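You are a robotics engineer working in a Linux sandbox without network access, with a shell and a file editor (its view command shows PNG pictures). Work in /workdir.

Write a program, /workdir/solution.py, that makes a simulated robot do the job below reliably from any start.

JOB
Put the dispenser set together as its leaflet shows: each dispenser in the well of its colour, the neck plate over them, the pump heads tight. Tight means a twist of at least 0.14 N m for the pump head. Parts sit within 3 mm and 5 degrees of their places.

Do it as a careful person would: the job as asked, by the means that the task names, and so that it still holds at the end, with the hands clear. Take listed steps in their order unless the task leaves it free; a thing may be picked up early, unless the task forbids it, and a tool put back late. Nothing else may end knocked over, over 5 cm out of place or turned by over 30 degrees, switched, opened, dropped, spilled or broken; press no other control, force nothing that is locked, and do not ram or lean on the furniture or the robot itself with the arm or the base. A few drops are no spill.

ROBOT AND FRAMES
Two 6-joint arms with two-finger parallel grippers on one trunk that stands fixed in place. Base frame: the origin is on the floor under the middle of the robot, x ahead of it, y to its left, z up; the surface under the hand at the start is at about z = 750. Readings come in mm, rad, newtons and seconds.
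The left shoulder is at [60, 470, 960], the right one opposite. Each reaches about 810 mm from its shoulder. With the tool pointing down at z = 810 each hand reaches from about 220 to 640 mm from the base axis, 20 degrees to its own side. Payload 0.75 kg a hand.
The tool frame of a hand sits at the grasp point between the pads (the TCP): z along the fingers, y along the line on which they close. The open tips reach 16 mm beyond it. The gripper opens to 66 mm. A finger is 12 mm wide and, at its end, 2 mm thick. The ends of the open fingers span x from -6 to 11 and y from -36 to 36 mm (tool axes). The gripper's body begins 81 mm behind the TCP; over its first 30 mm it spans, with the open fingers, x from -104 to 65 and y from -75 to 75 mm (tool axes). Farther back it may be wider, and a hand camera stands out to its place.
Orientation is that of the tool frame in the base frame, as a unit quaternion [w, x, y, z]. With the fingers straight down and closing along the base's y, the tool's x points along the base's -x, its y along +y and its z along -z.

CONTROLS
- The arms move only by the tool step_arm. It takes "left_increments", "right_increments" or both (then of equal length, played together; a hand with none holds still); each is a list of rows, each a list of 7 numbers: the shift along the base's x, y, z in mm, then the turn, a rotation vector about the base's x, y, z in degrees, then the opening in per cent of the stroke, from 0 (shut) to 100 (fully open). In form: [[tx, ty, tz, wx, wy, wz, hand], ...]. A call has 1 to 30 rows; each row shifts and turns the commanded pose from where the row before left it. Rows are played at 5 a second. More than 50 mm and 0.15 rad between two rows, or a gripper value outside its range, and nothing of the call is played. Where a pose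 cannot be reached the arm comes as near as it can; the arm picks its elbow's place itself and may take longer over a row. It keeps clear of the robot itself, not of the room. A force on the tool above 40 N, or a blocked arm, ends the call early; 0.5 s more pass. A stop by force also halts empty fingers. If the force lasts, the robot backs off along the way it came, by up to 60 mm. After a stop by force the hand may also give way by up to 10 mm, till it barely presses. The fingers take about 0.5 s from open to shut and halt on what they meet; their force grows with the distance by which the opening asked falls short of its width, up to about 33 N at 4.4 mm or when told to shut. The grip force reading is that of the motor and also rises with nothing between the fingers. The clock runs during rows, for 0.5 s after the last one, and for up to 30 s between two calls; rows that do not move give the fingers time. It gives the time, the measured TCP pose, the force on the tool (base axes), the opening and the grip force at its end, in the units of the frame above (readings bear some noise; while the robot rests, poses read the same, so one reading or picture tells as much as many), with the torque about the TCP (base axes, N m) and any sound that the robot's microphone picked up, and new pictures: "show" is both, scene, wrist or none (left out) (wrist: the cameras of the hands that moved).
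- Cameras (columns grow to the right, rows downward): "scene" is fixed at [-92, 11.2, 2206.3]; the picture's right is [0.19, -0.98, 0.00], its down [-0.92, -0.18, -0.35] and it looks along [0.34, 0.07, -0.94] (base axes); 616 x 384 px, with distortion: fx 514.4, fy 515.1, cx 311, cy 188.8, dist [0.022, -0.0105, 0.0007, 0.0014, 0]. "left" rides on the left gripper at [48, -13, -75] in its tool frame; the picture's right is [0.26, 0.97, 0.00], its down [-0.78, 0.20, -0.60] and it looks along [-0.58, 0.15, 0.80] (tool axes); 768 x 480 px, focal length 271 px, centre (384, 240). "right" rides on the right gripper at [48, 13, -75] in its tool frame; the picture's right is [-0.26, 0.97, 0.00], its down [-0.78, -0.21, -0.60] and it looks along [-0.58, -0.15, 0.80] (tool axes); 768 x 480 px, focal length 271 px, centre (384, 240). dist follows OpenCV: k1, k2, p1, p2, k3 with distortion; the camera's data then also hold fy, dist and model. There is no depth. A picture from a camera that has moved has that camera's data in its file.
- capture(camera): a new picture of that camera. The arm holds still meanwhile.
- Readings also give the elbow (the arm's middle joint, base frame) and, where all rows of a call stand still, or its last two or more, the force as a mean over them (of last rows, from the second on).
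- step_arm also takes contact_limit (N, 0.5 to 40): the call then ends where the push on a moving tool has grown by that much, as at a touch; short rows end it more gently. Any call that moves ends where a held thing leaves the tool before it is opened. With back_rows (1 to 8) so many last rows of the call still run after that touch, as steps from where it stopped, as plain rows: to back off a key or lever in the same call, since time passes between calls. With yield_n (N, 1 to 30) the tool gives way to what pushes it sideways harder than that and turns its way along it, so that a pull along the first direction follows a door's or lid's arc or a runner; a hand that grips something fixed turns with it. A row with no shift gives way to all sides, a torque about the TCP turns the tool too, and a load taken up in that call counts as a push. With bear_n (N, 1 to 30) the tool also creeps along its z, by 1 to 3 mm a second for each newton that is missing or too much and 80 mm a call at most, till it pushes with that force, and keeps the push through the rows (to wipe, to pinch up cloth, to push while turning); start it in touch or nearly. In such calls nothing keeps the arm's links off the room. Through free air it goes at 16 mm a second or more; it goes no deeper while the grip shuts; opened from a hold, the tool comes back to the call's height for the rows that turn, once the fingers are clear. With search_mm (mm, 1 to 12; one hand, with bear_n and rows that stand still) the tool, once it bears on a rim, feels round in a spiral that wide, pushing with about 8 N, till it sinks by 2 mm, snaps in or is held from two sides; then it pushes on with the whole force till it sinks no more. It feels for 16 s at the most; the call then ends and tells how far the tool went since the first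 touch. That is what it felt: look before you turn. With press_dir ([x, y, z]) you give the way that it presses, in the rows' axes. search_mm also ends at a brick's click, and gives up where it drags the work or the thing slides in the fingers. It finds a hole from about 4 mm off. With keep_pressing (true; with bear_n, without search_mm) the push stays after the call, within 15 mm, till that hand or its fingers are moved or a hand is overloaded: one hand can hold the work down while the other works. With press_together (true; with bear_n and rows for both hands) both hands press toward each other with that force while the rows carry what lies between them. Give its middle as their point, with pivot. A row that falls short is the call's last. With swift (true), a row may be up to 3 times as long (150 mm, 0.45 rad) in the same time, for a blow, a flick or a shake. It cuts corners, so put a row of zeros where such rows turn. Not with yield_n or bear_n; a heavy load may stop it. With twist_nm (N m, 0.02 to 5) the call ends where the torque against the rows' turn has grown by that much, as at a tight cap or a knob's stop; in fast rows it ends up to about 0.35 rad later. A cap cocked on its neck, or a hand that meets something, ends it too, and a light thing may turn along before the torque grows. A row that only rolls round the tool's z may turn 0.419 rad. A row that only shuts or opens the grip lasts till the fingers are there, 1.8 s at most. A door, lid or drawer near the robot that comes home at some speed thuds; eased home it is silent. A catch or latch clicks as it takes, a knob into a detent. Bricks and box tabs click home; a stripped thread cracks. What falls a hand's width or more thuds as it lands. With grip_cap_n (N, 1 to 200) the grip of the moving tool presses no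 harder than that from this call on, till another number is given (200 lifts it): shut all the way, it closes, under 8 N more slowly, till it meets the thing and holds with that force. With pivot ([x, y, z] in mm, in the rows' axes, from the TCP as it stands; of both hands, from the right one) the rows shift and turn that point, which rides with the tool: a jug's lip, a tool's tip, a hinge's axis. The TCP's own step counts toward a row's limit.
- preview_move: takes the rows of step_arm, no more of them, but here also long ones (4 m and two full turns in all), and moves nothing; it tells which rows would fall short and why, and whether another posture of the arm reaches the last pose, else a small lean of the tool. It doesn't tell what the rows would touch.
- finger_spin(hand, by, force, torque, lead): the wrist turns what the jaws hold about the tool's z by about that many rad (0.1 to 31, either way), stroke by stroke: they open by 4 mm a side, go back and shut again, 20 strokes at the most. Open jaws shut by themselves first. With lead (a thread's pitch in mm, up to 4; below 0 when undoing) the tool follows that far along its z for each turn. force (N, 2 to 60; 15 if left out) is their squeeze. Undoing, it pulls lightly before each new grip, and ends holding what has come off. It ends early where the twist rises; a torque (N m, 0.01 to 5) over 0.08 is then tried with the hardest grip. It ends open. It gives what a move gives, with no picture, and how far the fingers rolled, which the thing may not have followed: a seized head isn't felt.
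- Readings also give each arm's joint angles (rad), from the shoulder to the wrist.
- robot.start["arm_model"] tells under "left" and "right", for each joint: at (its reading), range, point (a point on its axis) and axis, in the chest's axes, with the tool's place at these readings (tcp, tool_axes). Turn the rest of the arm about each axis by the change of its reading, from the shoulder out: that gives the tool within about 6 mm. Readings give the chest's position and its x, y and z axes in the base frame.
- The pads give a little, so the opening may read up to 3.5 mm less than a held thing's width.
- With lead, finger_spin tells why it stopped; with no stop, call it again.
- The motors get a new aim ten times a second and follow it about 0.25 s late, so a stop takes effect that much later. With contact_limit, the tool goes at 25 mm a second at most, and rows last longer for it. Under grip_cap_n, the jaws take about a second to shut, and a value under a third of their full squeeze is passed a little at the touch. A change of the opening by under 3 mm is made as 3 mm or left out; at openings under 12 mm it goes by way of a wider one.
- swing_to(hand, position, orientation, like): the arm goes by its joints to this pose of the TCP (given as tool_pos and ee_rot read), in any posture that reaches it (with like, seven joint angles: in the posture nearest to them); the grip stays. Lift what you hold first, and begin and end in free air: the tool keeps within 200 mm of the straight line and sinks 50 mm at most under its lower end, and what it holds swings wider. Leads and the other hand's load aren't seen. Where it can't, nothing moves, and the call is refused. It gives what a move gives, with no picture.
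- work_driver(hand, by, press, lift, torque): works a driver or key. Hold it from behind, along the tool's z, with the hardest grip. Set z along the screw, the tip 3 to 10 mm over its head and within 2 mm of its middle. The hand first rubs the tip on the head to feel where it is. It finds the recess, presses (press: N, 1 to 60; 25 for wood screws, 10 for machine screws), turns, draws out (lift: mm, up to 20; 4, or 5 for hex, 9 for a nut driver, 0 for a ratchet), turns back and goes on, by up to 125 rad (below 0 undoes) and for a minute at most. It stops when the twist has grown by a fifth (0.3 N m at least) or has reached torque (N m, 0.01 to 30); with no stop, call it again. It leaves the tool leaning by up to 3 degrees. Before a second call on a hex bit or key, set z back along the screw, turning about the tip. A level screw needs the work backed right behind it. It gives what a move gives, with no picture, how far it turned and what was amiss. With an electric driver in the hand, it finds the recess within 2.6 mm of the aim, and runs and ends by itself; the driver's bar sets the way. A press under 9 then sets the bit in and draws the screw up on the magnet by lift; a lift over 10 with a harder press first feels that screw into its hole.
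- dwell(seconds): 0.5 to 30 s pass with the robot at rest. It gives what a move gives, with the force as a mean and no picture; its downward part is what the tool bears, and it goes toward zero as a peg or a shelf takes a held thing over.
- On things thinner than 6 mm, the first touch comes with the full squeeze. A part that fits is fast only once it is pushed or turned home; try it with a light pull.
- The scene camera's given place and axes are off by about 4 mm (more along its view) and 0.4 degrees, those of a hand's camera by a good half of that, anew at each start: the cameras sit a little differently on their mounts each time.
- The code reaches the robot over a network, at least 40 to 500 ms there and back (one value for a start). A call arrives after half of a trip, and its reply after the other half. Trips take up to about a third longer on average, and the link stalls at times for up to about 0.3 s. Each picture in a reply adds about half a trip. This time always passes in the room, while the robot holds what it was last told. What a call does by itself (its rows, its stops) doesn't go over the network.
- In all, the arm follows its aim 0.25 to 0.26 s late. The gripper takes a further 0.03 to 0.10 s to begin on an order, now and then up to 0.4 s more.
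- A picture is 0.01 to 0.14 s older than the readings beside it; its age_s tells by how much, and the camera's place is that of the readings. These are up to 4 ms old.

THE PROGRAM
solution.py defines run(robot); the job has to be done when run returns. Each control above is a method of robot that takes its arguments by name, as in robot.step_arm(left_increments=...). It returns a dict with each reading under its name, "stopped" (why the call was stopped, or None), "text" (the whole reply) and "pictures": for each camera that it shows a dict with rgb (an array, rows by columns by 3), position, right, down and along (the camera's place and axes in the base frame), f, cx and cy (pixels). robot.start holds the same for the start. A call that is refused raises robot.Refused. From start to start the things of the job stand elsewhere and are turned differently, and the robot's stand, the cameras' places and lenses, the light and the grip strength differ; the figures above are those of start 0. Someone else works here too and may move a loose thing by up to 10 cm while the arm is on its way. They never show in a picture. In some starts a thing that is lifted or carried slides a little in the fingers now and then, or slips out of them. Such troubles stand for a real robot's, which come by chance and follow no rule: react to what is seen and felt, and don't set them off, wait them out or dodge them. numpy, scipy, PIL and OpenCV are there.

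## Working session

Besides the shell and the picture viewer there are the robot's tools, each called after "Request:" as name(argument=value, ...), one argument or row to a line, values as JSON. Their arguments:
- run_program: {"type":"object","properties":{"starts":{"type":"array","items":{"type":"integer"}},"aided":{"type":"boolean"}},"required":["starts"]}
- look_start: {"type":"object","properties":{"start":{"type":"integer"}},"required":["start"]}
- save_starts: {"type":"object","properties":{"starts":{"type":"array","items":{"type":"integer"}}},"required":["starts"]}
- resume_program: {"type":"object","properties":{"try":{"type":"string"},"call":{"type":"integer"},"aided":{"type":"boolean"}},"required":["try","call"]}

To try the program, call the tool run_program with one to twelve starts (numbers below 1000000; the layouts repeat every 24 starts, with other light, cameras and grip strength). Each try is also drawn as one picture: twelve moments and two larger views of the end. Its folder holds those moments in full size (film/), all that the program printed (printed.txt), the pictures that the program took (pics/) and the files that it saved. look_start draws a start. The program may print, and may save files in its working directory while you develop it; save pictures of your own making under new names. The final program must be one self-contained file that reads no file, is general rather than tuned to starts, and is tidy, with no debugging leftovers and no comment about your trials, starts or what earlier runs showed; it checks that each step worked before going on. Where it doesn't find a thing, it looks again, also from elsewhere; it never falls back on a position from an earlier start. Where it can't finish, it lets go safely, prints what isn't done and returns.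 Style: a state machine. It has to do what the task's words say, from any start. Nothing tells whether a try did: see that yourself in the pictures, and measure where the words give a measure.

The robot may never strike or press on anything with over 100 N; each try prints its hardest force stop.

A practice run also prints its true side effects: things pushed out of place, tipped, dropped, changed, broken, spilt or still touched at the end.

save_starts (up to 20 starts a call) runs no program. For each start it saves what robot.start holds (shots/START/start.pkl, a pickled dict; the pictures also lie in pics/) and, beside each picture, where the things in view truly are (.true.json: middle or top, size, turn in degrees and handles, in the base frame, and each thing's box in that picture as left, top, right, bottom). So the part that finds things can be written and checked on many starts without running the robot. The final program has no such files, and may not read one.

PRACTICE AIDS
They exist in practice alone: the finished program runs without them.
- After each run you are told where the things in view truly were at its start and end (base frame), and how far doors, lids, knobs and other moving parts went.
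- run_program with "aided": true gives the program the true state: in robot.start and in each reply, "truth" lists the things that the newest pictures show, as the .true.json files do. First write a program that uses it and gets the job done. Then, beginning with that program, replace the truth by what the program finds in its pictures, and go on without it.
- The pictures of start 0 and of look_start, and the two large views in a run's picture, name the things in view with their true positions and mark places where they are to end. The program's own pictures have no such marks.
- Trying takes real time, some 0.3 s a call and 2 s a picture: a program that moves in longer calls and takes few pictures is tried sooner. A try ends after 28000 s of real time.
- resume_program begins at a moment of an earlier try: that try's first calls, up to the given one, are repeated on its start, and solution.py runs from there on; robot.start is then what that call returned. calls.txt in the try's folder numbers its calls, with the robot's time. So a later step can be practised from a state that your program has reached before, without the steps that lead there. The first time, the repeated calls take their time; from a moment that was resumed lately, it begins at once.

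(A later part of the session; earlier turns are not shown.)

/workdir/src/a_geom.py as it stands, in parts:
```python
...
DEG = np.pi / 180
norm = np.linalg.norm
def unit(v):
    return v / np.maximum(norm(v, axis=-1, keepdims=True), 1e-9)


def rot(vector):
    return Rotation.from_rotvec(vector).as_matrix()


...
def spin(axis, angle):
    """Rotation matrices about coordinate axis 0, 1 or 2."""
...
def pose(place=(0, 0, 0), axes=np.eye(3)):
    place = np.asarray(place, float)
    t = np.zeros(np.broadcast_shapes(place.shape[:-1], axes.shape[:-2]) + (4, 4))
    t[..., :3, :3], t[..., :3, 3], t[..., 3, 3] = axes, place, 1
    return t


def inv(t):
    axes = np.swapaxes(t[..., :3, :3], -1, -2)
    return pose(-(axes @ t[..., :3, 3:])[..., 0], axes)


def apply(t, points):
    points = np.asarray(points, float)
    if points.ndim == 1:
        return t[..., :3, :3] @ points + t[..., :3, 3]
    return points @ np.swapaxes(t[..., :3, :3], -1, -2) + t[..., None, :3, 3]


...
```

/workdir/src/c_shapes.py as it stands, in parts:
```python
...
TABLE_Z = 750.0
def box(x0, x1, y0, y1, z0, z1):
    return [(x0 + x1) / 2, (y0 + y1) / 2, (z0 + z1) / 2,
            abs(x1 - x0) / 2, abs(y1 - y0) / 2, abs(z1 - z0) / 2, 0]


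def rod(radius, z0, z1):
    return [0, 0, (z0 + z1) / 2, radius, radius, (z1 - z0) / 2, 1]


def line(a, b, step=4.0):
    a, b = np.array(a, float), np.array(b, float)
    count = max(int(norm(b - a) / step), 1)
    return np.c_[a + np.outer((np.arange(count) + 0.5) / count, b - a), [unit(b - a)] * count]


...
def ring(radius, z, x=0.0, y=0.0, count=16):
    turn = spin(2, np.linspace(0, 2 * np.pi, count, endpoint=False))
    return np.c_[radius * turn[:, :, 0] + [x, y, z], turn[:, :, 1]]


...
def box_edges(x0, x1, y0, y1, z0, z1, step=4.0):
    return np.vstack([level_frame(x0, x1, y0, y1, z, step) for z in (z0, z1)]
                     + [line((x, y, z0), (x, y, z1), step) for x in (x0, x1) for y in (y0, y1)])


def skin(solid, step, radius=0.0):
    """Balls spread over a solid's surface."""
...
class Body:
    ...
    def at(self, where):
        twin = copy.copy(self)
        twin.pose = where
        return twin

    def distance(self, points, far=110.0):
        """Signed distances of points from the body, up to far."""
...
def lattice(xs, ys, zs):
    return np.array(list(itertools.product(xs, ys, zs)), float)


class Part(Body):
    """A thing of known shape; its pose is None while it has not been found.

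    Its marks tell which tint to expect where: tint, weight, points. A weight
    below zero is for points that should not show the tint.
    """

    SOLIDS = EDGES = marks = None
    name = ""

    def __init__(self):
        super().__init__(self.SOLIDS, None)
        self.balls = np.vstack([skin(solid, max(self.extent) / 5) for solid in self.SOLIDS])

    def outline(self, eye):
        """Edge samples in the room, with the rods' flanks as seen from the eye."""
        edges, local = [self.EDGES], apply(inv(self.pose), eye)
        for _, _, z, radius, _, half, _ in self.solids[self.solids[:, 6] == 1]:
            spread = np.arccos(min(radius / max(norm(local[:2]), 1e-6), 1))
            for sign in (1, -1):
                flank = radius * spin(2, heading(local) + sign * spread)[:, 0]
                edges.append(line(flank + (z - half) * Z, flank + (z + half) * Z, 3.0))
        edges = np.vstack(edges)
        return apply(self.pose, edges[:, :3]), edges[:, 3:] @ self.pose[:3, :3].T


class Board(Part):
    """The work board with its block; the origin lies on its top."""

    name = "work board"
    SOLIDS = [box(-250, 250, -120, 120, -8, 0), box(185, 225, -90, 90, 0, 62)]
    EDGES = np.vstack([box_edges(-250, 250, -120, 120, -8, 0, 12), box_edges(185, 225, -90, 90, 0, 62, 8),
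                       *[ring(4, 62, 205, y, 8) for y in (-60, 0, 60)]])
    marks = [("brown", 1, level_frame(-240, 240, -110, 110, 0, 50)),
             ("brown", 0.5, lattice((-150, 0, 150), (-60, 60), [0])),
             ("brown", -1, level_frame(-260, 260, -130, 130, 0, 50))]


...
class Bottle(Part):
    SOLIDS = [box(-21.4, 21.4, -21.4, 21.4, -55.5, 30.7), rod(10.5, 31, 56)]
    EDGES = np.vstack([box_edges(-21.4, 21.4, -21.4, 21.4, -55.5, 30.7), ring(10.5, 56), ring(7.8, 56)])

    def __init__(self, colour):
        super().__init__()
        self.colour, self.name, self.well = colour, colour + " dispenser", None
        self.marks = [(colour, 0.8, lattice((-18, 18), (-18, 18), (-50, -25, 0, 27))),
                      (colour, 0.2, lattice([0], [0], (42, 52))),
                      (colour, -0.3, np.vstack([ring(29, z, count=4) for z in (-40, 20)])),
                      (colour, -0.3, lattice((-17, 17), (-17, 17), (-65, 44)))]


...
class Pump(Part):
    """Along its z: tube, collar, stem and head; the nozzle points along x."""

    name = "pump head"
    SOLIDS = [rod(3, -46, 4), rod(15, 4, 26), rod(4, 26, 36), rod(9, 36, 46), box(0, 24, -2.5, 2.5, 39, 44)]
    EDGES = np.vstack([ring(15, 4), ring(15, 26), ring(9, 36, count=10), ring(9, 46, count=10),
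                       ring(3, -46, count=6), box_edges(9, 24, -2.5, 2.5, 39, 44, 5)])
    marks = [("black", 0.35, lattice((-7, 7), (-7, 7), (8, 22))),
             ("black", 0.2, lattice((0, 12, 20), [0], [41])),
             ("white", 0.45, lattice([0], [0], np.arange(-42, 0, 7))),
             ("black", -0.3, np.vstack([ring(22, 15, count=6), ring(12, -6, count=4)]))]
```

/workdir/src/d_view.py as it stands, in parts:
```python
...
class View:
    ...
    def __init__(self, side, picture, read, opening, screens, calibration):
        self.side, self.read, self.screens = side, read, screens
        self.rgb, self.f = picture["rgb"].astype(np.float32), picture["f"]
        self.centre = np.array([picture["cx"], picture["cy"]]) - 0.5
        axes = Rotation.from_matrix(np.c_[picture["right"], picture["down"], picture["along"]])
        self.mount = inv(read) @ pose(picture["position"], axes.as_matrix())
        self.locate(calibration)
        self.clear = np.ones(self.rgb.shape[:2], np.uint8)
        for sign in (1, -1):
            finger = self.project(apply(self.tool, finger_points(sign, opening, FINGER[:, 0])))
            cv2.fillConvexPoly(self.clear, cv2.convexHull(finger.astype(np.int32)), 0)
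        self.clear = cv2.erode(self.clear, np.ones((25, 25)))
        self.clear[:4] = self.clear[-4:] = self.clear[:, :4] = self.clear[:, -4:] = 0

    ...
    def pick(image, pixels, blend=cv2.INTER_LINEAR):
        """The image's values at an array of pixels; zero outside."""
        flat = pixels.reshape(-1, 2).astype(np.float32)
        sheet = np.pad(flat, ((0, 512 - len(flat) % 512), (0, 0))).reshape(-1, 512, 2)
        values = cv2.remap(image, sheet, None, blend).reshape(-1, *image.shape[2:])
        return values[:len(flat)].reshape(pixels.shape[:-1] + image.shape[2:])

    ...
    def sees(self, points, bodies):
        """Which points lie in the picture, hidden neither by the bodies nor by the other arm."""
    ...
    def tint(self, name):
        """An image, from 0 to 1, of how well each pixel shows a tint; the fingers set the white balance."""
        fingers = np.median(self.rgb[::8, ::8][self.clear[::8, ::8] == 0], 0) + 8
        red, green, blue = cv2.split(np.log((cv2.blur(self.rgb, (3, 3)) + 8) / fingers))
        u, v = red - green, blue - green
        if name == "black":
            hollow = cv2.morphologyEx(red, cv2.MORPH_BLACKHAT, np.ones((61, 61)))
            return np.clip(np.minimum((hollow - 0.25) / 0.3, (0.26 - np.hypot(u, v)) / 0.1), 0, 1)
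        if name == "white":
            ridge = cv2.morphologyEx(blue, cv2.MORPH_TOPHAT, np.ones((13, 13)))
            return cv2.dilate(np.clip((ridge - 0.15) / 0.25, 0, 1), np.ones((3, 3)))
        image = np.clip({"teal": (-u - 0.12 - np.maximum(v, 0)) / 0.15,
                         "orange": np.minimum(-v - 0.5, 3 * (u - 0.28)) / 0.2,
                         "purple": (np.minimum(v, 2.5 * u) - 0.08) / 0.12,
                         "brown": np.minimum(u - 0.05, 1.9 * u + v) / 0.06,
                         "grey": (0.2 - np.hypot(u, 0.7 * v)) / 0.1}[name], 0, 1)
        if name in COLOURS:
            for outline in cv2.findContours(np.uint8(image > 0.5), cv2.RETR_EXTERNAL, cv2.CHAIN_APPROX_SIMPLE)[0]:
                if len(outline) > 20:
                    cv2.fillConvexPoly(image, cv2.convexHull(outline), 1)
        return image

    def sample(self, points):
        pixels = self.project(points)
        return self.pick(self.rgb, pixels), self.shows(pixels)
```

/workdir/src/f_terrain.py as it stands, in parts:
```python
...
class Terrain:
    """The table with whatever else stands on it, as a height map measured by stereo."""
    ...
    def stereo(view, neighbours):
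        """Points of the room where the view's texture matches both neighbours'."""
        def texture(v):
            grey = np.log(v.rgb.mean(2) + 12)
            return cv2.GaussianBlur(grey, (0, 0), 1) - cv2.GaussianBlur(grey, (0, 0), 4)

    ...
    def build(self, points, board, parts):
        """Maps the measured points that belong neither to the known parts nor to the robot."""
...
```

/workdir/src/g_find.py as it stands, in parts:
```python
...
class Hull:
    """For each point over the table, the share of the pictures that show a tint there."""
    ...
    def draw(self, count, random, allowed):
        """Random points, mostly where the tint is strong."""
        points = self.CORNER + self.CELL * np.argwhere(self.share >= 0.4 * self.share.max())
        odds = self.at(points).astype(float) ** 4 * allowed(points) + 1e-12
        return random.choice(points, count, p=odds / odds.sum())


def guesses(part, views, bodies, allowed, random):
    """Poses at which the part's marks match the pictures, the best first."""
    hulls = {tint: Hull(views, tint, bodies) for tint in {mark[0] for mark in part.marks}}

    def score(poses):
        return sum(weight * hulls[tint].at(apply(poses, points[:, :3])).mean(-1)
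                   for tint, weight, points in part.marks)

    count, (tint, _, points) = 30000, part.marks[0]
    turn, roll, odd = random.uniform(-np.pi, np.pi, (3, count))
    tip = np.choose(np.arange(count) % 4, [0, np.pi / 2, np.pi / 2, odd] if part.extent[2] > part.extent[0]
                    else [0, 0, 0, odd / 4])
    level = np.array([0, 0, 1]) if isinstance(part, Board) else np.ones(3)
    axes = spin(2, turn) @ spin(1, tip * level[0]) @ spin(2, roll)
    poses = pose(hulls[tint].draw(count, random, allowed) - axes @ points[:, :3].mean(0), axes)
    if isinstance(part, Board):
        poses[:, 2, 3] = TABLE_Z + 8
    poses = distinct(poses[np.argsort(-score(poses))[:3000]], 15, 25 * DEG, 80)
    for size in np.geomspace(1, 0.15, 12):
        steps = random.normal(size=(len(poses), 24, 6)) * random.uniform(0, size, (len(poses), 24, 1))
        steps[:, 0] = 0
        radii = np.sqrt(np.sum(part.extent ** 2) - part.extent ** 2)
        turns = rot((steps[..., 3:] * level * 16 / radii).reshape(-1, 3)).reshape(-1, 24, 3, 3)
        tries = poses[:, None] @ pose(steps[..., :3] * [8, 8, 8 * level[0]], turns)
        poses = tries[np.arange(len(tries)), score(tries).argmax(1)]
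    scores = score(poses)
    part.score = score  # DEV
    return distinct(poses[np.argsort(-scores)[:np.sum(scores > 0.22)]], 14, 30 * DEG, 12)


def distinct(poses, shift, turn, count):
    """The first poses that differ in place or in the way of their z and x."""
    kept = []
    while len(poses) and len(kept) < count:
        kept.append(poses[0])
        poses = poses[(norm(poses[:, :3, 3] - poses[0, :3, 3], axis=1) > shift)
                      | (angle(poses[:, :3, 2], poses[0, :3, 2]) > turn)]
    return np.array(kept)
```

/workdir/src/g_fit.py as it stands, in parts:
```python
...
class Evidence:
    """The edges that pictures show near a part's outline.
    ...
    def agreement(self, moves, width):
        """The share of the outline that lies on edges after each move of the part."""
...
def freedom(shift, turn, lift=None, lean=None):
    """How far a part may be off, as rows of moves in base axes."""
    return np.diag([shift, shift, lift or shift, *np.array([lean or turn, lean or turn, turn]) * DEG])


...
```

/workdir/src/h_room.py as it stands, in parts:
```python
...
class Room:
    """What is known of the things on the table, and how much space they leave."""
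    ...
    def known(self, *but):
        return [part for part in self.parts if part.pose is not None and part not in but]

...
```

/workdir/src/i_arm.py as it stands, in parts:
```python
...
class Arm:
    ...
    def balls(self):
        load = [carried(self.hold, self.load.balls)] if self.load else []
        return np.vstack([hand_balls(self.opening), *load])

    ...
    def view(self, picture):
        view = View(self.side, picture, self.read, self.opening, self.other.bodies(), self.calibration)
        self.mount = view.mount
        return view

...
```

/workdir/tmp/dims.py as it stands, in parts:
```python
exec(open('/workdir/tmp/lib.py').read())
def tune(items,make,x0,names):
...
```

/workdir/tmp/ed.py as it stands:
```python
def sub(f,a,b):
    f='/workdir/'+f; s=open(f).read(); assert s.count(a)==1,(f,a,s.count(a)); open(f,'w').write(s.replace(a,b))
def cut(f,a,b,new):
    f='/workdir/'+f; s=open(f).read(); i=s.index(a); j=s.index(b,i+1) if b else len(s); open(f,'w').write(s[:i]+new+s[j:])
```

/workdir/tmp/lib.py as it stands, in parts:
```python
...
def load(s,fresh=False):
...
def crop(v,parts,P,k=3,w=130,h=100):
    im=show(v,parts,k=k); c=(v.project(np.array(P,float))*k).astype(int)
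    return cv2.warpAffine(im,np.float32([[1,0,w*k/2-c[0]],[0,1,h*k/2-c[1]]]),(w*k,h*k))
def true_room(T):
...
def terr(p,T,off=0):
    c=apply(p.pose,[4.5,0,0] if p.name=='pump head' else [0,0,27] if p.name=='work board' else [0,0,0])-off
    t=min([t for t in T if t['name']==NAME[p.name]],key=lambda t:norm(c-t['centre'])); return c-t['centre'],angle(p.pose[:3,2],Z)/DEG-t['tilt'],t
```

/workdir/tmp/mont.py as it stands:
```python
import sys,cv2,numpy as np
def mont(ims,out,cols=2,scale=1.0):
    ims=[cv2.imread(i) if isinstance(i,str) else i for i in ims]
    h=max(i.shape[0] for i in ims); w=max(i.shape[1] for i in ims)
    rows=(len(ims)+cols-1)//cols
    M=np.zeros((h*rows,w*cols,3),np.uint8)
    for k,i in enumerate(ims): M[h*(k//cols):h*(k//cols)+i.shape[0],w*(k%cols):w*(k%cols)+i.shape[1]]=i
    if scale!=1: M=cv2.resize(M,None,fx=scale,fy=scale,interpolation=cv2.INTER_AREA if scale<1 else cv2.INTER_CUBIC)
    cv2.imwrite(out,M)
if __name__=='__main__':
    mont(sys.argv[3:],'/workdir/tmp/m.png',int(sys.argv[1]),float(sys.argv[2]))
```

View /workdir/tmp/m.png

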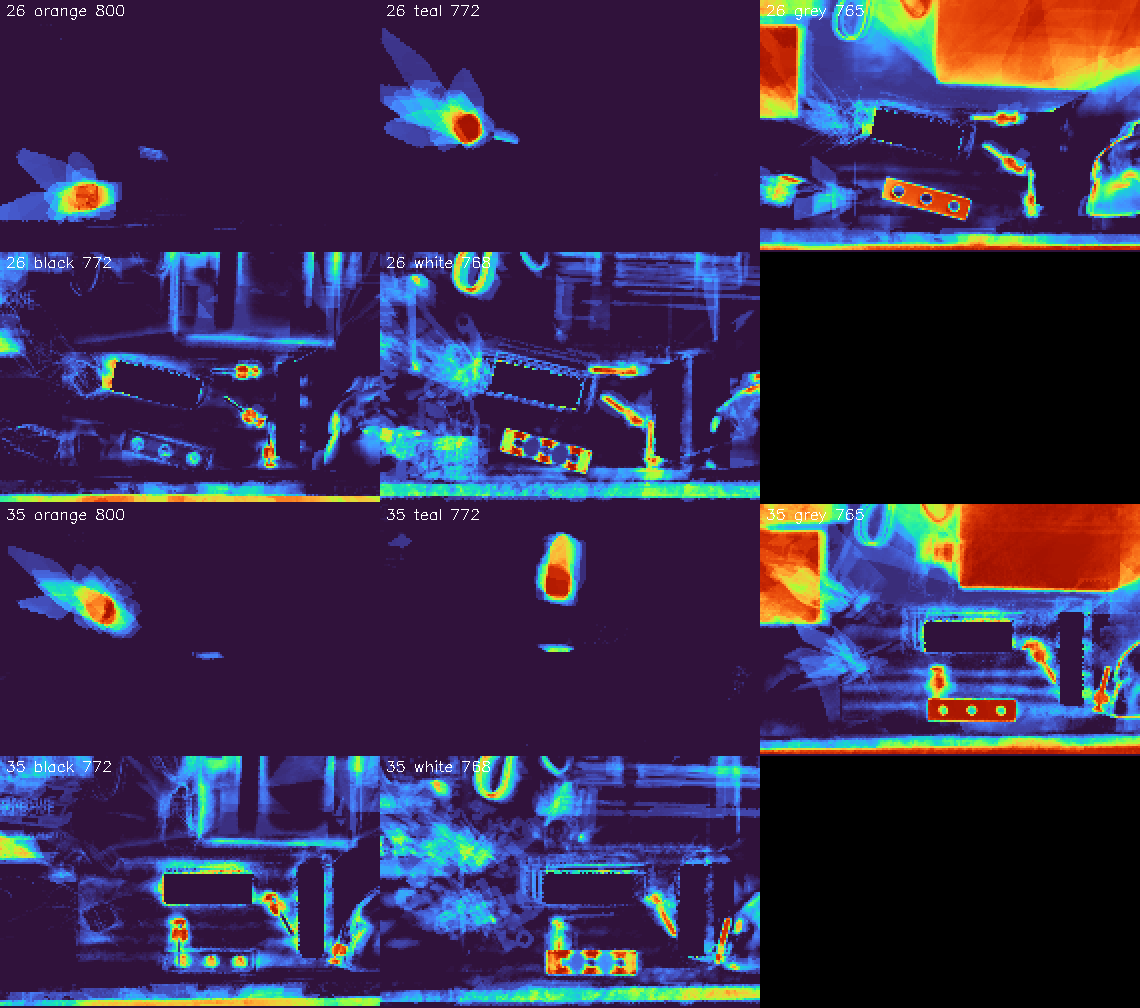

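```bash
cd /workdir; cat tmp/dims.py; cat > tmp/y.py <<'E'
exec(open('tmp/lib.py').read())
ims=[]
for s in (26,29):
    cal,views,T=load(s); room=true_room(T)
    for b in room.bottles[:2]:
        t=time.time(); q=fit(b,views[29:37],room.known(b),freedom(4,4)); print(q,time.time()-t)
        for k in range(4):
            F=b.pose@pose([0,0,0],spin(2,k*np.pi/2)); c=apply(F,[22,0,-12])
            good=[v for v in views if v.sees(apply(F,lattice([23],(-20,20),(-50,28))),room.known()).all()]
            if not good: continue
            v=max(good,key=lambda v:unit(v.eye-c)@F[:3,0]/norm(v.eye-c))
            G=np.stack(np.meshgrid([22],np.arange(-30,30,.25),np.arange(40,-65,-.25),indexing='ij'),-1)[0].transpose(1,0,2)
            im=(255*(v.sample(apply(F,G))[0][...,::-1]/255)**.6).astype('u1').copy()
            for z in range(-60,41,10): cv2.line(im,(0,(40-z)*4),(10,(40-z)*4),(0,0,255)); cv2.putText(im,str(z),(10,(40-z)*4+4),0,.35,(0,0,255))
            for y in range(-20,21,10): cv2.line(im,((y+30)*4,0),((y+30)*4,10),(0,0,255))
            ims.append(im)
mont(ims[:12],'tmp/m.png',6)
E
python3 tmp/y.py
```

```text
exec(open('/workdir/tmp/lib.py').read())
def tune(items,make,x0,names):
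    x=np.array(x0,float)
    def setp(p,x): S,E=make(*x); p.solids=np.array(S,float); p.EDGES=E
    for it in range(2):
        for p,vs,b in items: setp(p,x); fit(p,vs,b,freedom(2,2),(1.,))
        for k in range(len(x)):
            D=np.arange(-1.5,1.6,.5)*(2 if it==0 else .8); sc=[]
            for d in D:
                y=x.copy(); y[k]+=d; s=0
                for p,vs,b in items: setp(p,y); s+=Evidence(p,vs,b,3).agreement(np.zeros((1,6)),.7)[0]
                sc.append(s/len(items))
            j=int(np.clip(np.argmax(sc),1,5)); a,c,e=sc[j-1:j+2]; x[k]+=D[j]+(D[1]-D[0])*np.clip(.5*(e-a)/max(2*c-a-e,1e-6),-1,1)
    print(dict(zip(names.split(),x.round(2).tolist())),round(max(sc),3))
def near(vs,c,n=8): return sorted([v for v in vs if v.sees(c[None]+[[0,0,0],[15,15,0],[-15,-15,0]],[]).all()],key=lambda v:norm(v.eye-c))[:n]
if __name__=='__main__':
  I={k:[] for k in 'cpbB'}
  for s in (24,29,32):
    cal,views,T=load(s); room=true_room(T)
    for b in room.bottles:
        if b.place[2]<800: b.pose=None
    for p in room.known(): fit(p,views,room.known(p),freedom(4,4,2,2))
    for k,p in [('c',room.caddy),('p',room.plate),('B',room.board)]+[('b',b) for b in room.bottles if b.pose is not None]: I[k].append((p,views[::2] if k=='B' else near(views,p.place),room.known(p)))
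  tune(I['c'],lambda L,W,H,w,d:([box(-L,L,-W,W,21-H,21)],np.vstack([box_edges(-L,L,-W,W,21-H,21),*[level_frame(x-w,x+w,-w,w,21) for x in (-d,0,d)]])),[87,29,42,23,58],'L W H well pitch')
  tune(I['p'],lambda L,W,H,r,d:([box(-L,L,-W,W,4-H,4)],np.vstack([box_edges(-L,L,-W,W,4-H,4),*[ring(r,4,x) for x in (-d,0,d)]])),[87,21,8,12.5,58],'L W H r pitch')
  tune(I['b'],lambda W,b,t,R,r:([box(-W,W,-W,W,b,t),rod(R,t,56)],np.vstack([box_edges(-W,W,-W,W,b,t),ring(R,56),ring(r,56)])),[22,-56,32,10.5,8],'W bottom shoulder R r')
  tune(I['B'],lambda a,b,w,h,c:([box(-250,250,-120,120,-8,0),box(a,b,-w,w,0,h)],np.vstack([box_edges(-250,250,-120,120,-8,0,12),box_edges(a,b,-w,w,0,h,8),*[ring(4,h,c,y,8) for y in (-60,0,60)]])),[185,225,90,62,205],'a b w h c')
0.7479687 0.1413712501525879
0.66891754 0.08216643333435059
0.7613089 0.07588076591491699
0.66884005 0.06474113464355469
```

View /workdir/tmp/m.png

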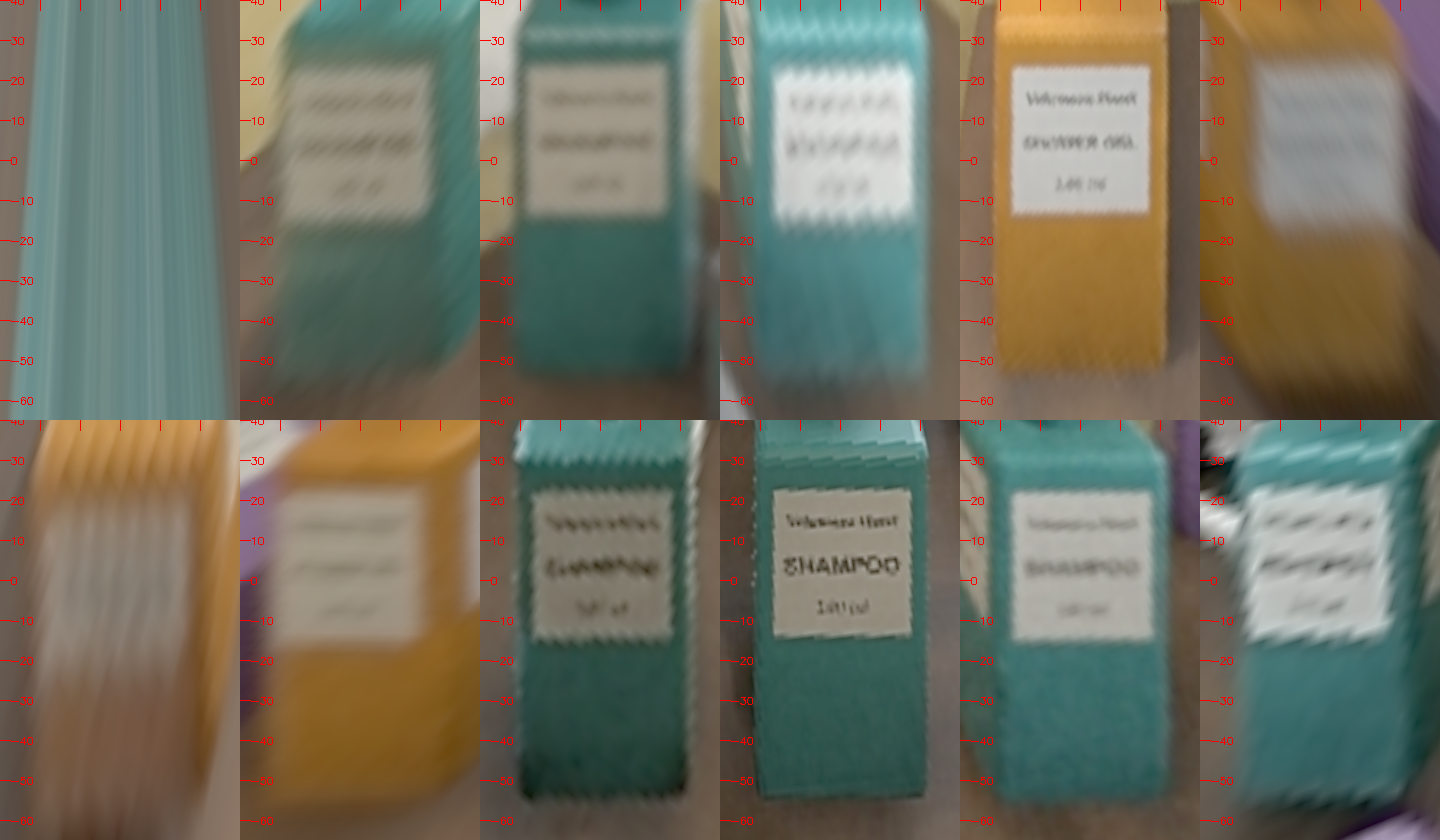

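```bash
cd /workdir; cat > tmp/y.py <<'E'
exec(open('tmp/lib.py').read())
ims=[]
for s in (26,35):
    cal,views,T=load(s); room=true_room(T)
    for t in T:
        if t['name']=='pump head':
            c=np.array(t['centre']); vs=sorted([v for v in views if v.sees(c[None]+[[0,0,0],[25,25,0],[-25,-25,0]],room.known()).all()],key=lambda v:norm(v.eye-c))[:2]
            ims+=[crop(v,[],c,k=2,w=170,h=150) for v in vs]
    b=room.caddy; fit(b,views[29:],room.known(b),freedom(4,4)); F=b.pose; c=b.place
    good=[v for v in views if v.sees(apply(F,lattice((-80,0,80),[-30],(-18,18))),room.known()).all()]
    v=max(good,key=lambda v:-unit(v.eye-c)@F[:3,1]/norm(v.eye-c))
    G=np.stack(np.meshgrid(np.arange(-90,90,.25),[-29],np.arange(25,-25,-.25),indexing='ij'),-1)[:,0].transpose(1,0,2)
    im=(255*(v.sample(apply(F,G))[0][...,::-1]/255)**.6).astype('u1').copy()
    for z in range(-20,21,10): cv2.line(im,(0,(25-z)*4),(10,(25-z)*4),(0,0,255))
    for y in range(-80,81,10): cv2.line(im,((y+90)*4,0),((y+90)*4,10),(0,0,255))
    cv2.imwrite(f'tmp/c{s}.png',im)
mont(ims,'tmp/m.png',4); mont(['tmp/c26.png','tmp/c35.png'],'tmp/m2.png',2)
a,b=cv2.imread('tmp/m.png'),cv2.imread('tmp/m2.png'); cv2.imwrite('tmp/m.png',np.vstack([np.pad(a,((0,0),(0,b.shape[1]-a.shape[1]),(0,0))),b]))
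E
python3 tmp/y.py
```

```text
(no output)
```

View /workdir/tmp/m.png

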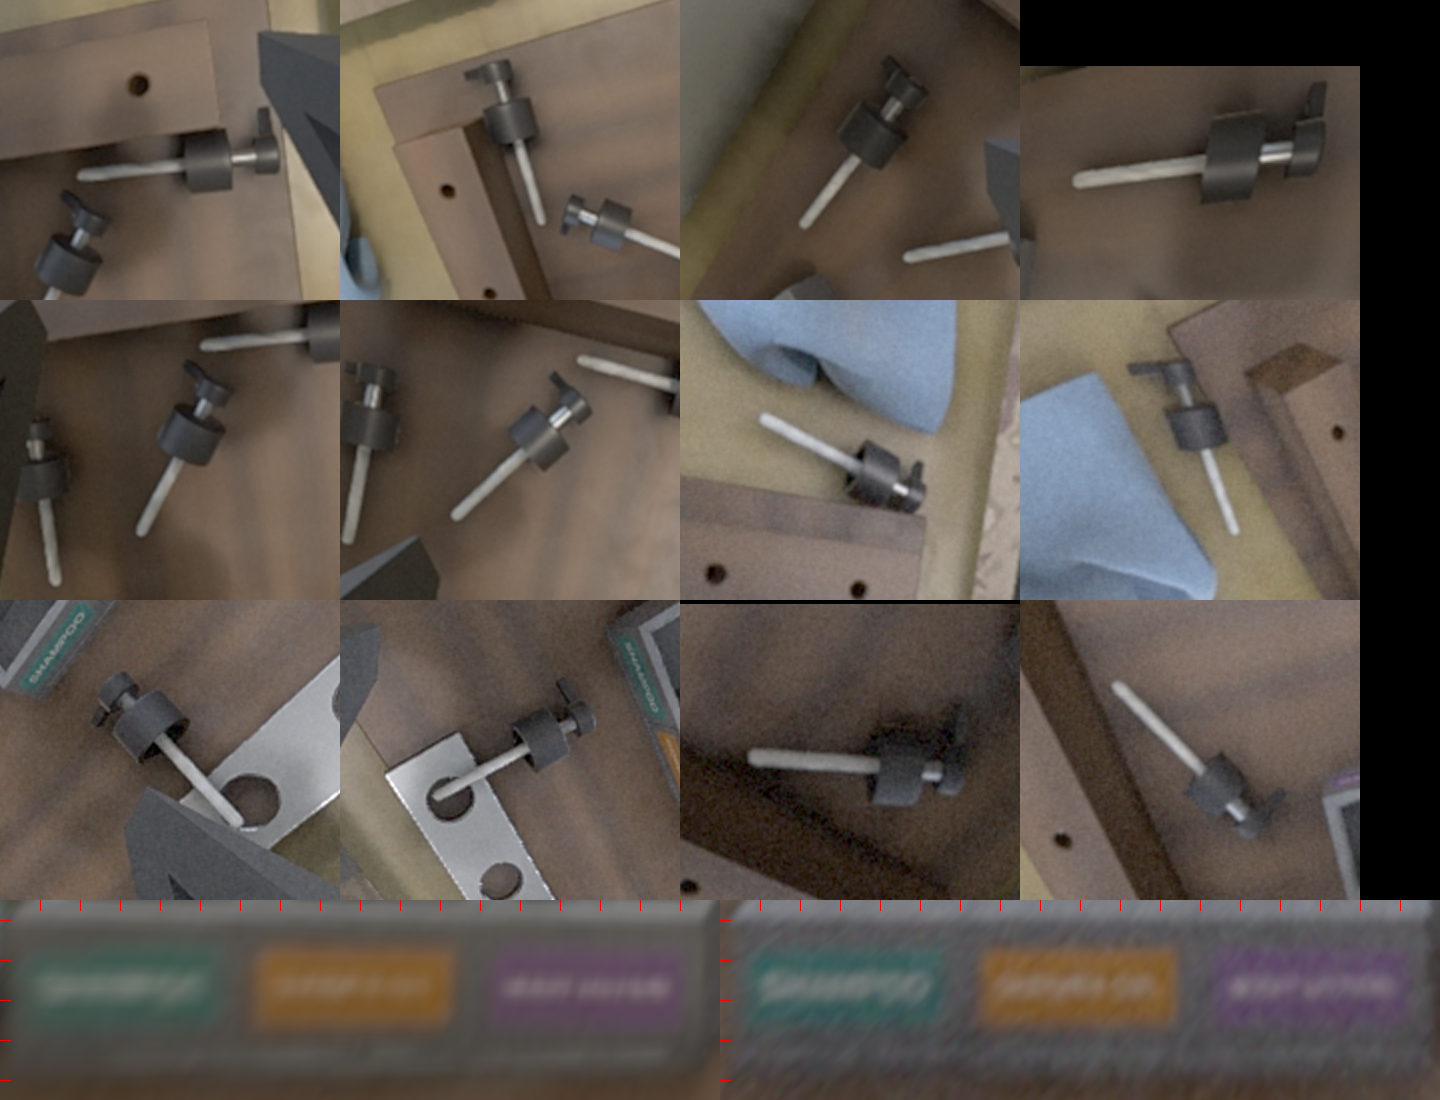

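```bash
cd /workdir; cat > tmp/e.py <<'E'
exec(open('tmp/ed.py').read())
sub('src/c_shapes.py','''    EDGES = np.vstack([box_edges(-21.4, 21.4, -21.4, 21.4, -55.5, 30.7), ring(10.5, 56), ring(7.8, 56)])
''','''    LABEL = np.array([(22, -17.4, -14), (22, 17.4, -14), (22, 17.4, 23), (22, -17.4, 23)])
    EDGES = np.vstack([box_edges(-21.4, 21.4, -21.4, 21.4, -55.5, 30.7, 5), ring(10.5, 56), ring(7.8, 56),
                       *map(loop, LABEL @ spin(2, np.arange(4) * np.pi / 2))])
    ALIKE = [pose(axes=spin(2, a * DEG)) for a in (0, 30, 60)] + [pose(-z * Z, spin(0, np.pi)) for z in (10, 25)]
''')
sub('src/c_shapes.py','''    below zero is for points that should not show the tint.
    """

    SOLIDS = EDGES = marks = None
''','''    below zero is for points that should not show the tint. ALIKE lists the
    turns that the marks can hardly tell apart.
    """

    SOLIDS = EDGES = marks = None
    ALIKE = [pose()]
''')
sub('src/c_shapes.py','''    marks = [("brown", 1,''','''    ALIKE = [pose(), pose(axes=spin(2, np.pi))]
    marks = [("brown", 1,''')
cut('src/c_shapes.py','''    marks = [("black", 0.35''',None,'''    marks = [("black", 0.3, lattice((-7, 7), (-7, 7), (8, 22))),
             ("black", 0.15, lattice((0, 12, 20), [0], [41])),
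             ("white", 0.35, lattice([0], [0], np.arange(-42, 0, 7))),
             ("grey", 0.2, lattice([0], [0], np.arange(-40, 45, 12))),
             ("black", -0.3, np.vstack([ring(23, 15, count=6), ring(12, -8, count=4)])),
             ("white", -0.3, np.vstack([ring(11, z, count=4) for z in (-36, -16)] + [ring(2, -56, count=2)]))]


''')
sub('src/d_view.py','picture["rgb"].astype(np.float32), picture["f"]','picture["rgb"], picture["f"]')
sub('src/d_view.py','''        return values[:len(flat)].reshape(''','''        return np.float32(values[:len(flat)]).reshape(''')
sub('src/d_view.py','''np.log((cv2.blur(self.rgb, (3, 3)) + 8) / fingers))''','''np.log((cv2.boxFilter(self.rgb, cv2.CV_32F, (3, 3)) + 8) / np.float32(fingers)))''')
sub('src/f_terrain.py','v.rgb.mean(2) + 12','v.rgb.mean(2, np.float32) + 12')
cut('src/g_find.py','def guesses','def distinct','''def guesses(part, hulls, allowed, random):
    """Poses of a resting part at which its marks match the pictures, the best first."""
    def score(poses):
        lowest = apply(poses, corners)[..., 2].min(-1) - TABLE_Z
        lean = np.arccos(abs(poses[..., 2, :3]).max(-1).clip(0, 1)) * (not isinstance(part, Pump))
        return likeness(part, hulls, poses) - 0.01 * abs(lowest - lowest.clip(-2, 12)).clip(0, 15) - 0.3 * lean

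    count, (tint, _, points) = 30000, part.marks[0]
    corners = np.vstack([skin(solid, 1000)[:, :3] for solid in part.solids])
    turn, roll, odd = random.uniform(-np.pi, np.pi, (3, count))
    tip = np.choose(np.arange(count) % 4, [0, np.pi / 2, np.pi / 2, odd] if part.extent[2] > part.extent[0]
                    else [0, 0, 0, odd / 6])
    level = np.array([0, 0, 1]) if isinstance(part, Board) else np.ones(3)
    axes = spin(2, turn) @ spin(1, tip * level[0]) @ spin(2, roll * (not isinstance(part, Bottle)))
    poses = pose(hulls[tint].draw(count, random, allowed) - axes @ points[:, :3].mean(0), axes)
    if isinstance(part, Board):
        poses[:, 2, 3] = TABLE_Z + 8
    poses = distinct(poses[np.argsort(-score(poses))[:6000]], 15, 25 * DEG, 100)
    for size in np.geomspace(1, 0.15, 12):
        steps = random.normal(size=(len(poses), 24, 6)) * random.uniform(0, size, (len(poses), 24, 6))
        steps[:, 0] = 0
        radii = np.sqrt(np.sum(part.extent ** 2) - part.extent ** 2)
        turns = rot((steps[..., 3:] * level * 16 / radii).reshape(-1, 3)).reshape(-1, 24, 3, 3)
        tries = poses[:, None] @ pose(steps[..., :3] * [8, 8, 8 * level[0]], turns)
        poses = tries[np.arange(len(tries)), score(tries).argmax(1)]
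    scores = score(poses) * allowed(poses[:, :3, 3])
    return distinct(poses[np.argsort(-scores)[:np.sum(scores > 0.22)]], 14, 30 * DEG, 12)


def likeness(part, hulls, poses):
    return sum(weight * hulls[tint].at(apply(poses, points[:, :3])).mean(-1) for tint, weight, points in part.marks)


''')
open('/workdir/src/g_find.py','a').write('''def nearest(views, part, bodies, count=8):
    """The views that show the most of a part."""
    points = apply(part.pose, part.balls[::5, :3])
    sizes = np.array([view.sees(points, bodies).mean() / norm(view.eye - part.place) for view in views])
    return [views[i] for i in np.argsort(-sizes)[:count] if sizes[i] > 0.2 * sizes.max()]


def find_nozzle(pump, views, bodies):
    """Rolls a pump head that fits otherwise till its nozzle fits too."""
    def merit(twin):
        return Evidence(twin, views, bodies, 4).agreement(np.zeros((1, 6)), 1.2)[0]

    pump.pose = max((pump.at(pump.pose @ pose(axes=spin(2, a * DEG))) for a in range(0, 360, 15)), key=merit).pose


def search(part, views, bodies, allowed):
    """Twins of the part wherever the pictures show it, the likeliest first."""
    hulls = {tint: Hull(views, tint, bodies) for tint in {mark[0] for mark in part.marks}}
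    finds = []
    for guess in guesses(part, hulls, allowed, np.random.default_rng(len(views))):
        chosen = nearest(views, part.at(guess), bodies)
        for turn in part.ALIKE:
            twin = part.at(guess @ turn)
            quality = fit(twin, chosen, bodies, freedom(4, 250 / max(part.extent)))
            if quality > 0.35:
                if isinstance(part, Pump):
                    find_nozzle(twin, chosen, bodies)
                quality = fit(twin, chosen, bodies, freedom(3, 150 / max(part.extent)))
            twin.q, twin.s = quality, likeness(part, hulls, twin.pose)  # DEV
            finds.append((quality + 0.5 * likeness(part, hulls, twin.pose), twin))
        if max(merit for merit, _ in finds) > 1.05 and not isinstance(part, Pump):
            break
    return [twin for merit, twin in sorted(finds, key=lambda find: -find[0]) if merit > 0.5]


''')
E
python3 tmp/e.py; cat > tmp/x.py <<'E'
exec(open('tmp/lib.py').read())
for s in map(int,sys.argv[1:]):
    cal,views,T=load(s); room=Room(); rng=np.random.default_rng(0); off=0; print('start',s)
    def allowed(P):
        if room.board.pose is None: return 1
        ok=(abs(apply(inv(room.board.pose),P))[:,:2]<[400,260]).all(1)&(room.terrain.distance(P+10*Z)>5)&(P[:,0]>200)
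        for b in room.known(): ok&=b.distance(P)>2
        return ok
    for p in [room.board,*room.bottles,room.caddy,room.plate,room.pumps[0]]:
        t=time.time(); G=search(p,views,room.known(p),allowed); t=time.time()-t; out=[]; K=[]
        for g in G:
            if any(norm(g.place-k.place)<3 and g.pose[:3,2]@k.pose[:3,2]>.9 for k in K): continue
            K.append(g); e=terr(g,T,off); out.append(f'[s{g.s:.2f} q{g.q:.2f} e{norm(e[0]):.0f} t{e[1]:.0f}]')
        p.pose=G[0].pose if G else None; print(' ',p.name[:5],round(t,1),*out[:6 if p.name=='pump head' else 2])
        if p is room.board:
            off=terr(p,T)[0]; cloud=np.vstack([Terrain.stereo(views[i+1],[views[i],views[i+2]]) for i in cal.st]); room.terrain.floor=750
        if p is room.bottles[2]: room.terrain.build(cloud,room.board,room.known())
    for p,k in zip(room.pumps,K): p.pose=k.pose
    pickle.dump([p.pose for p in room.parts],open(f'tmp/found{s}.pkl','wb'))
E
export OMP_NUM_THREADS=1; python3 tmp/x.py 35 26 24 > tmp/o1 2>&1 & python3 tmp/x.py 29 30 32 >tmp/o2 2>&1; wait; cat tmp/o1 tmp/o2
```

```text
start 35
  work  3.2 [s1.06 q0.61 e3 t0] [s1.03 q0.33 e7 t0]
  teal  12.0 [s0.54 q0.72 e2 t-0] [s0.47 q0.52 e17 t-1]
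  orang 3.4 [s0.64 q0.77 e3 t0] [s0.44 q0.60 e25 t179]
  purpl 3.0 [s0.64 q0.77 e2 t0] [s0.45 q0.57 e25 t180]
  caddy 3.6 [s0.80 q0.82 e1 t0]
  neck  3.5 [s0.82 q0.82 e1 t0]
  pump  12.2 [s0.70 q0.59 e6 t1] [s0.64 q0.58 e6 t2] [s0.61 q0.58 e1 t-1] [s0.59 q0.27 e123 t-4] [s0.54 q0.29 e124 t4] [s0.55 q0.28 e147 t-3]
start 26
  work  2.4 [s1.01 q0.66 e1 t0]
  teal  3.1 [s0.64 q0.79 e2 t1] [s0.43 q0.58 e23 t179]
  orang 10.6 [s0.62 q0.73 e2 t0] [s0.41 q0.59 e24 t180]
  purpl 3.6 [s0.65 q0.79 e2 t0] [s0.47 q0.48 e26 t3]
  caddy 3.3 [s0.83 q0.81 e2 t1]
  neck  4.9 [s0.55 q0.43 e40 t1]
  pump  9.6 [s0.68 q0.67 e5 t0] [s0.67 q0.66 e5 t1] [s0.63 q0.61 e5 t-0]
start 24
  work  3.1 [s1.03 q0.76 e2 t0]
  teal  3.6 [s0.68 q0.77 e1 t0] [s0.49 q0.55 e24 t180]
  orang 3.4 [s0.67 q0.76 e1 t0] [s0.42 q0.62 e26 t180]
  purpl 3.9 [s0.68 q0.76 e1 t0] [s0.41 q0.56 e26 t178]
  caddy 3.3 [s0.84 q0.85 e2 t0]
  neck  3.1 [s0.86 q0.88 e1 t1]
  pump  10.3 [s0.72 q0.68 e6 t-0] [s0.63 q0.63 e1 t-2] [s0.57 q0.64 e2 t-1] [s0.57 q0.31 e145 t1] [s0.49 q0.33 e59 t2] [s0.35 q0.40 e25 t80]
start 29
  work  3.1 [s0.86 q0.66 e1 t0]
  teal  3.4 [s0.70 q0.79 e1 t0] [s0.48 q0.63 e25 t180]
  orang 3.4 [s0.65 q0.79 e1 t0] [s0.47 q0.64 e25 t180]
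  purpl 3.7 [s0.67 q0.79 e1 t0] [s0.49 q0.58 e25 t179]
  caddy 3.4 [s0.81 q0.84 e1 t1]
  neck  4.8 [s0.57 q0.44 e41 t0] [s0.45 q0.37 e375 t16]
  pump  12.4 [s0.66 q0.64 e6 t0] [s0.65 q0.60 e4 t0] [s0.65 q0.55 e4 t-1] [s0.43 q0.42 e19 t8] [s0.69 q0.28 e111 t-9] [s0.57 q0.32 e133 t-10]
start 30
  work  2.9 [s0.94 q0.73 e7 t0]
  teal  11.6 [s0.41 q0.78 e1 t1] [s0.54 q0.51 e7 t2]
  orang 3.2 [s0.63 q0.77 e1 t0] [s0.42 q0.56 e24 t179]
  purpl 3.5 [s0.65 q0.79 e1 t0] [s0.48 q0.57 e24 t180]
  caddy 3.0 [s0.80 q0.84 e1 t0]
  neck  4.7 [s0.57 q0.48 e40 t1] [s0.48 q0.37 e406 t11]
  pump  11.6 [s0.75 q0.63 e2 t-2] [s0.69 q0.59 e5 t1] [s0.59 q0.58 e3 t-0] [s0.54 q0.41 e8 t13] [s0.50 q0.39 e8 t-13] [s0.58 q0.30 e112 t-10]
start 32
  work  3.0 [s0.94 q0.75 e6 t1]
  teal  3.3 [s0.68 q0.75 e3 t1] [s0.46 q0.57 e23 t179]
  orang 12.5 [s0.40 q0.78 e3 t0] [s0.38 q0.51 e19 t0]
  purpl 3.3 [s0.70 q0.71 e3 t0] [s0.48 q0.58 e24 t180]
  caddy 3.5 [s0.83 q0.82 e1 t1]
  neck  3.4 [s0.84 q0.86 e1 t1]
  pump  11.2 [s0.68 q0.70 e3 t4] [s0.68 q0.64 e1 t2] [s0.39 q0.66 e3 t2] [s0.62 q0.29 e76 t1] [s0.40 q0.38 e33 t74] [s0.59 q0.27 e80 t-12]
```

```bash
cd /workdir; cat > tmp/e.py <<'E'
exec(open('tmp/ed.py').read())
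sub('src/g_find.py','''    poses = pose(hulls[tint].draw(count, random, allowed) - axes @ points[:, :3].mean(0), axes)
''','''    poses = pose(hulls[tint].draw(count, random, allowed), axes) @ pose(-random.choice(points[:, :3], count))
''')
E
python3 tmp/e.py; cat > tmp/y.py <<'E'
__name__='x'
exec(open('tmp/dims.py').read())
I=[];TT=[]
for s in (24,26,29,32):
    cal,views,T=load(s); room=Room()
    for p,P in zip(room.parts,pickle.load(open(f'tmp/found{s}.pkl','rb'))): p.pose=P
    for p in room.pumps: I.append((p,nearest(views,p,room.known(p),5),room.known(p))); TT.append((T,terr(room.caddy,T)[0]))
def mk(r,b,R,c,h,h0,h1,L,w,n0,n1,st):
    return [rod(r,b,4),rod(R,4,c),rod(st,c,h0),rod(h,h0,h1),box(0,L,-w,w,n0,n1)],np.vstack([ring(R,4),ring(R,c),ring(h,h0,count=10),ring(h,h1,count=10),ring(r/2,b,count=6),box_edges(h,L,-w,w,n0,n1,3)])
tune(I,mk,[3,-49,15,24,9,35,46,24,2.5,39,44,4],'r b R c h h0 h1 L w n0 n1 st')
for (p,vs,b),(T,off) in zip(I,TT):
    e,_,t=terr(p,T,off); print(e@p.pose[:3,:3],t['size'])
mont([crop(vs[0],[p],p.place,k=3,w=130,h=120) for p,vs,b in I],'tmp/m.png',4,.9)
E
python3 tmp/y.py
```

```text
{'r': 2.57, 'b': -47.45, 'R': 14.23, 'c': 23.67, 'h': 8.73, 'h0': 34.76, 'h1': 44.47, 'L': 24.15, 'w': 2.33, 'n0': 38.89, 'n1': 43.93, 'st': 2.72} 0.752
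[ 3.56 -5.06  1.29] [30.0, 39.0, 92.0]
[-0.04 -0.22  0.66] [30.0, 39.0, 92.0]
[-0.87 -1.28  0.98] [30.0, 39.0, 92.0]
[ 3.37 -5.52  1.06] [30.0, 39.0, 92.0]
[ 1.59 -4.74  0.81] [30.0, 39.0, 92.0]
[ 3.45 -5.81  2.06] [30.0, 39.0, 92.0]
[ 3.82 -4.4   1.01] [30.0, 39.0, 92.0]
[ 2.49 -4.    0.43] [30.0, 39.0, 92.0]
[ 1.8  -3.83  0.95] [30.0, 39.0, 92.0]
[-0.93 -2.86  1.55] [30.0, 39.0, 92.0]
[-0.81 -0.41  1.53] [30.0, 39.0, 92.0]
[-1.16 -1.36  0.81] [30.0, 39.0, 92.0]
```

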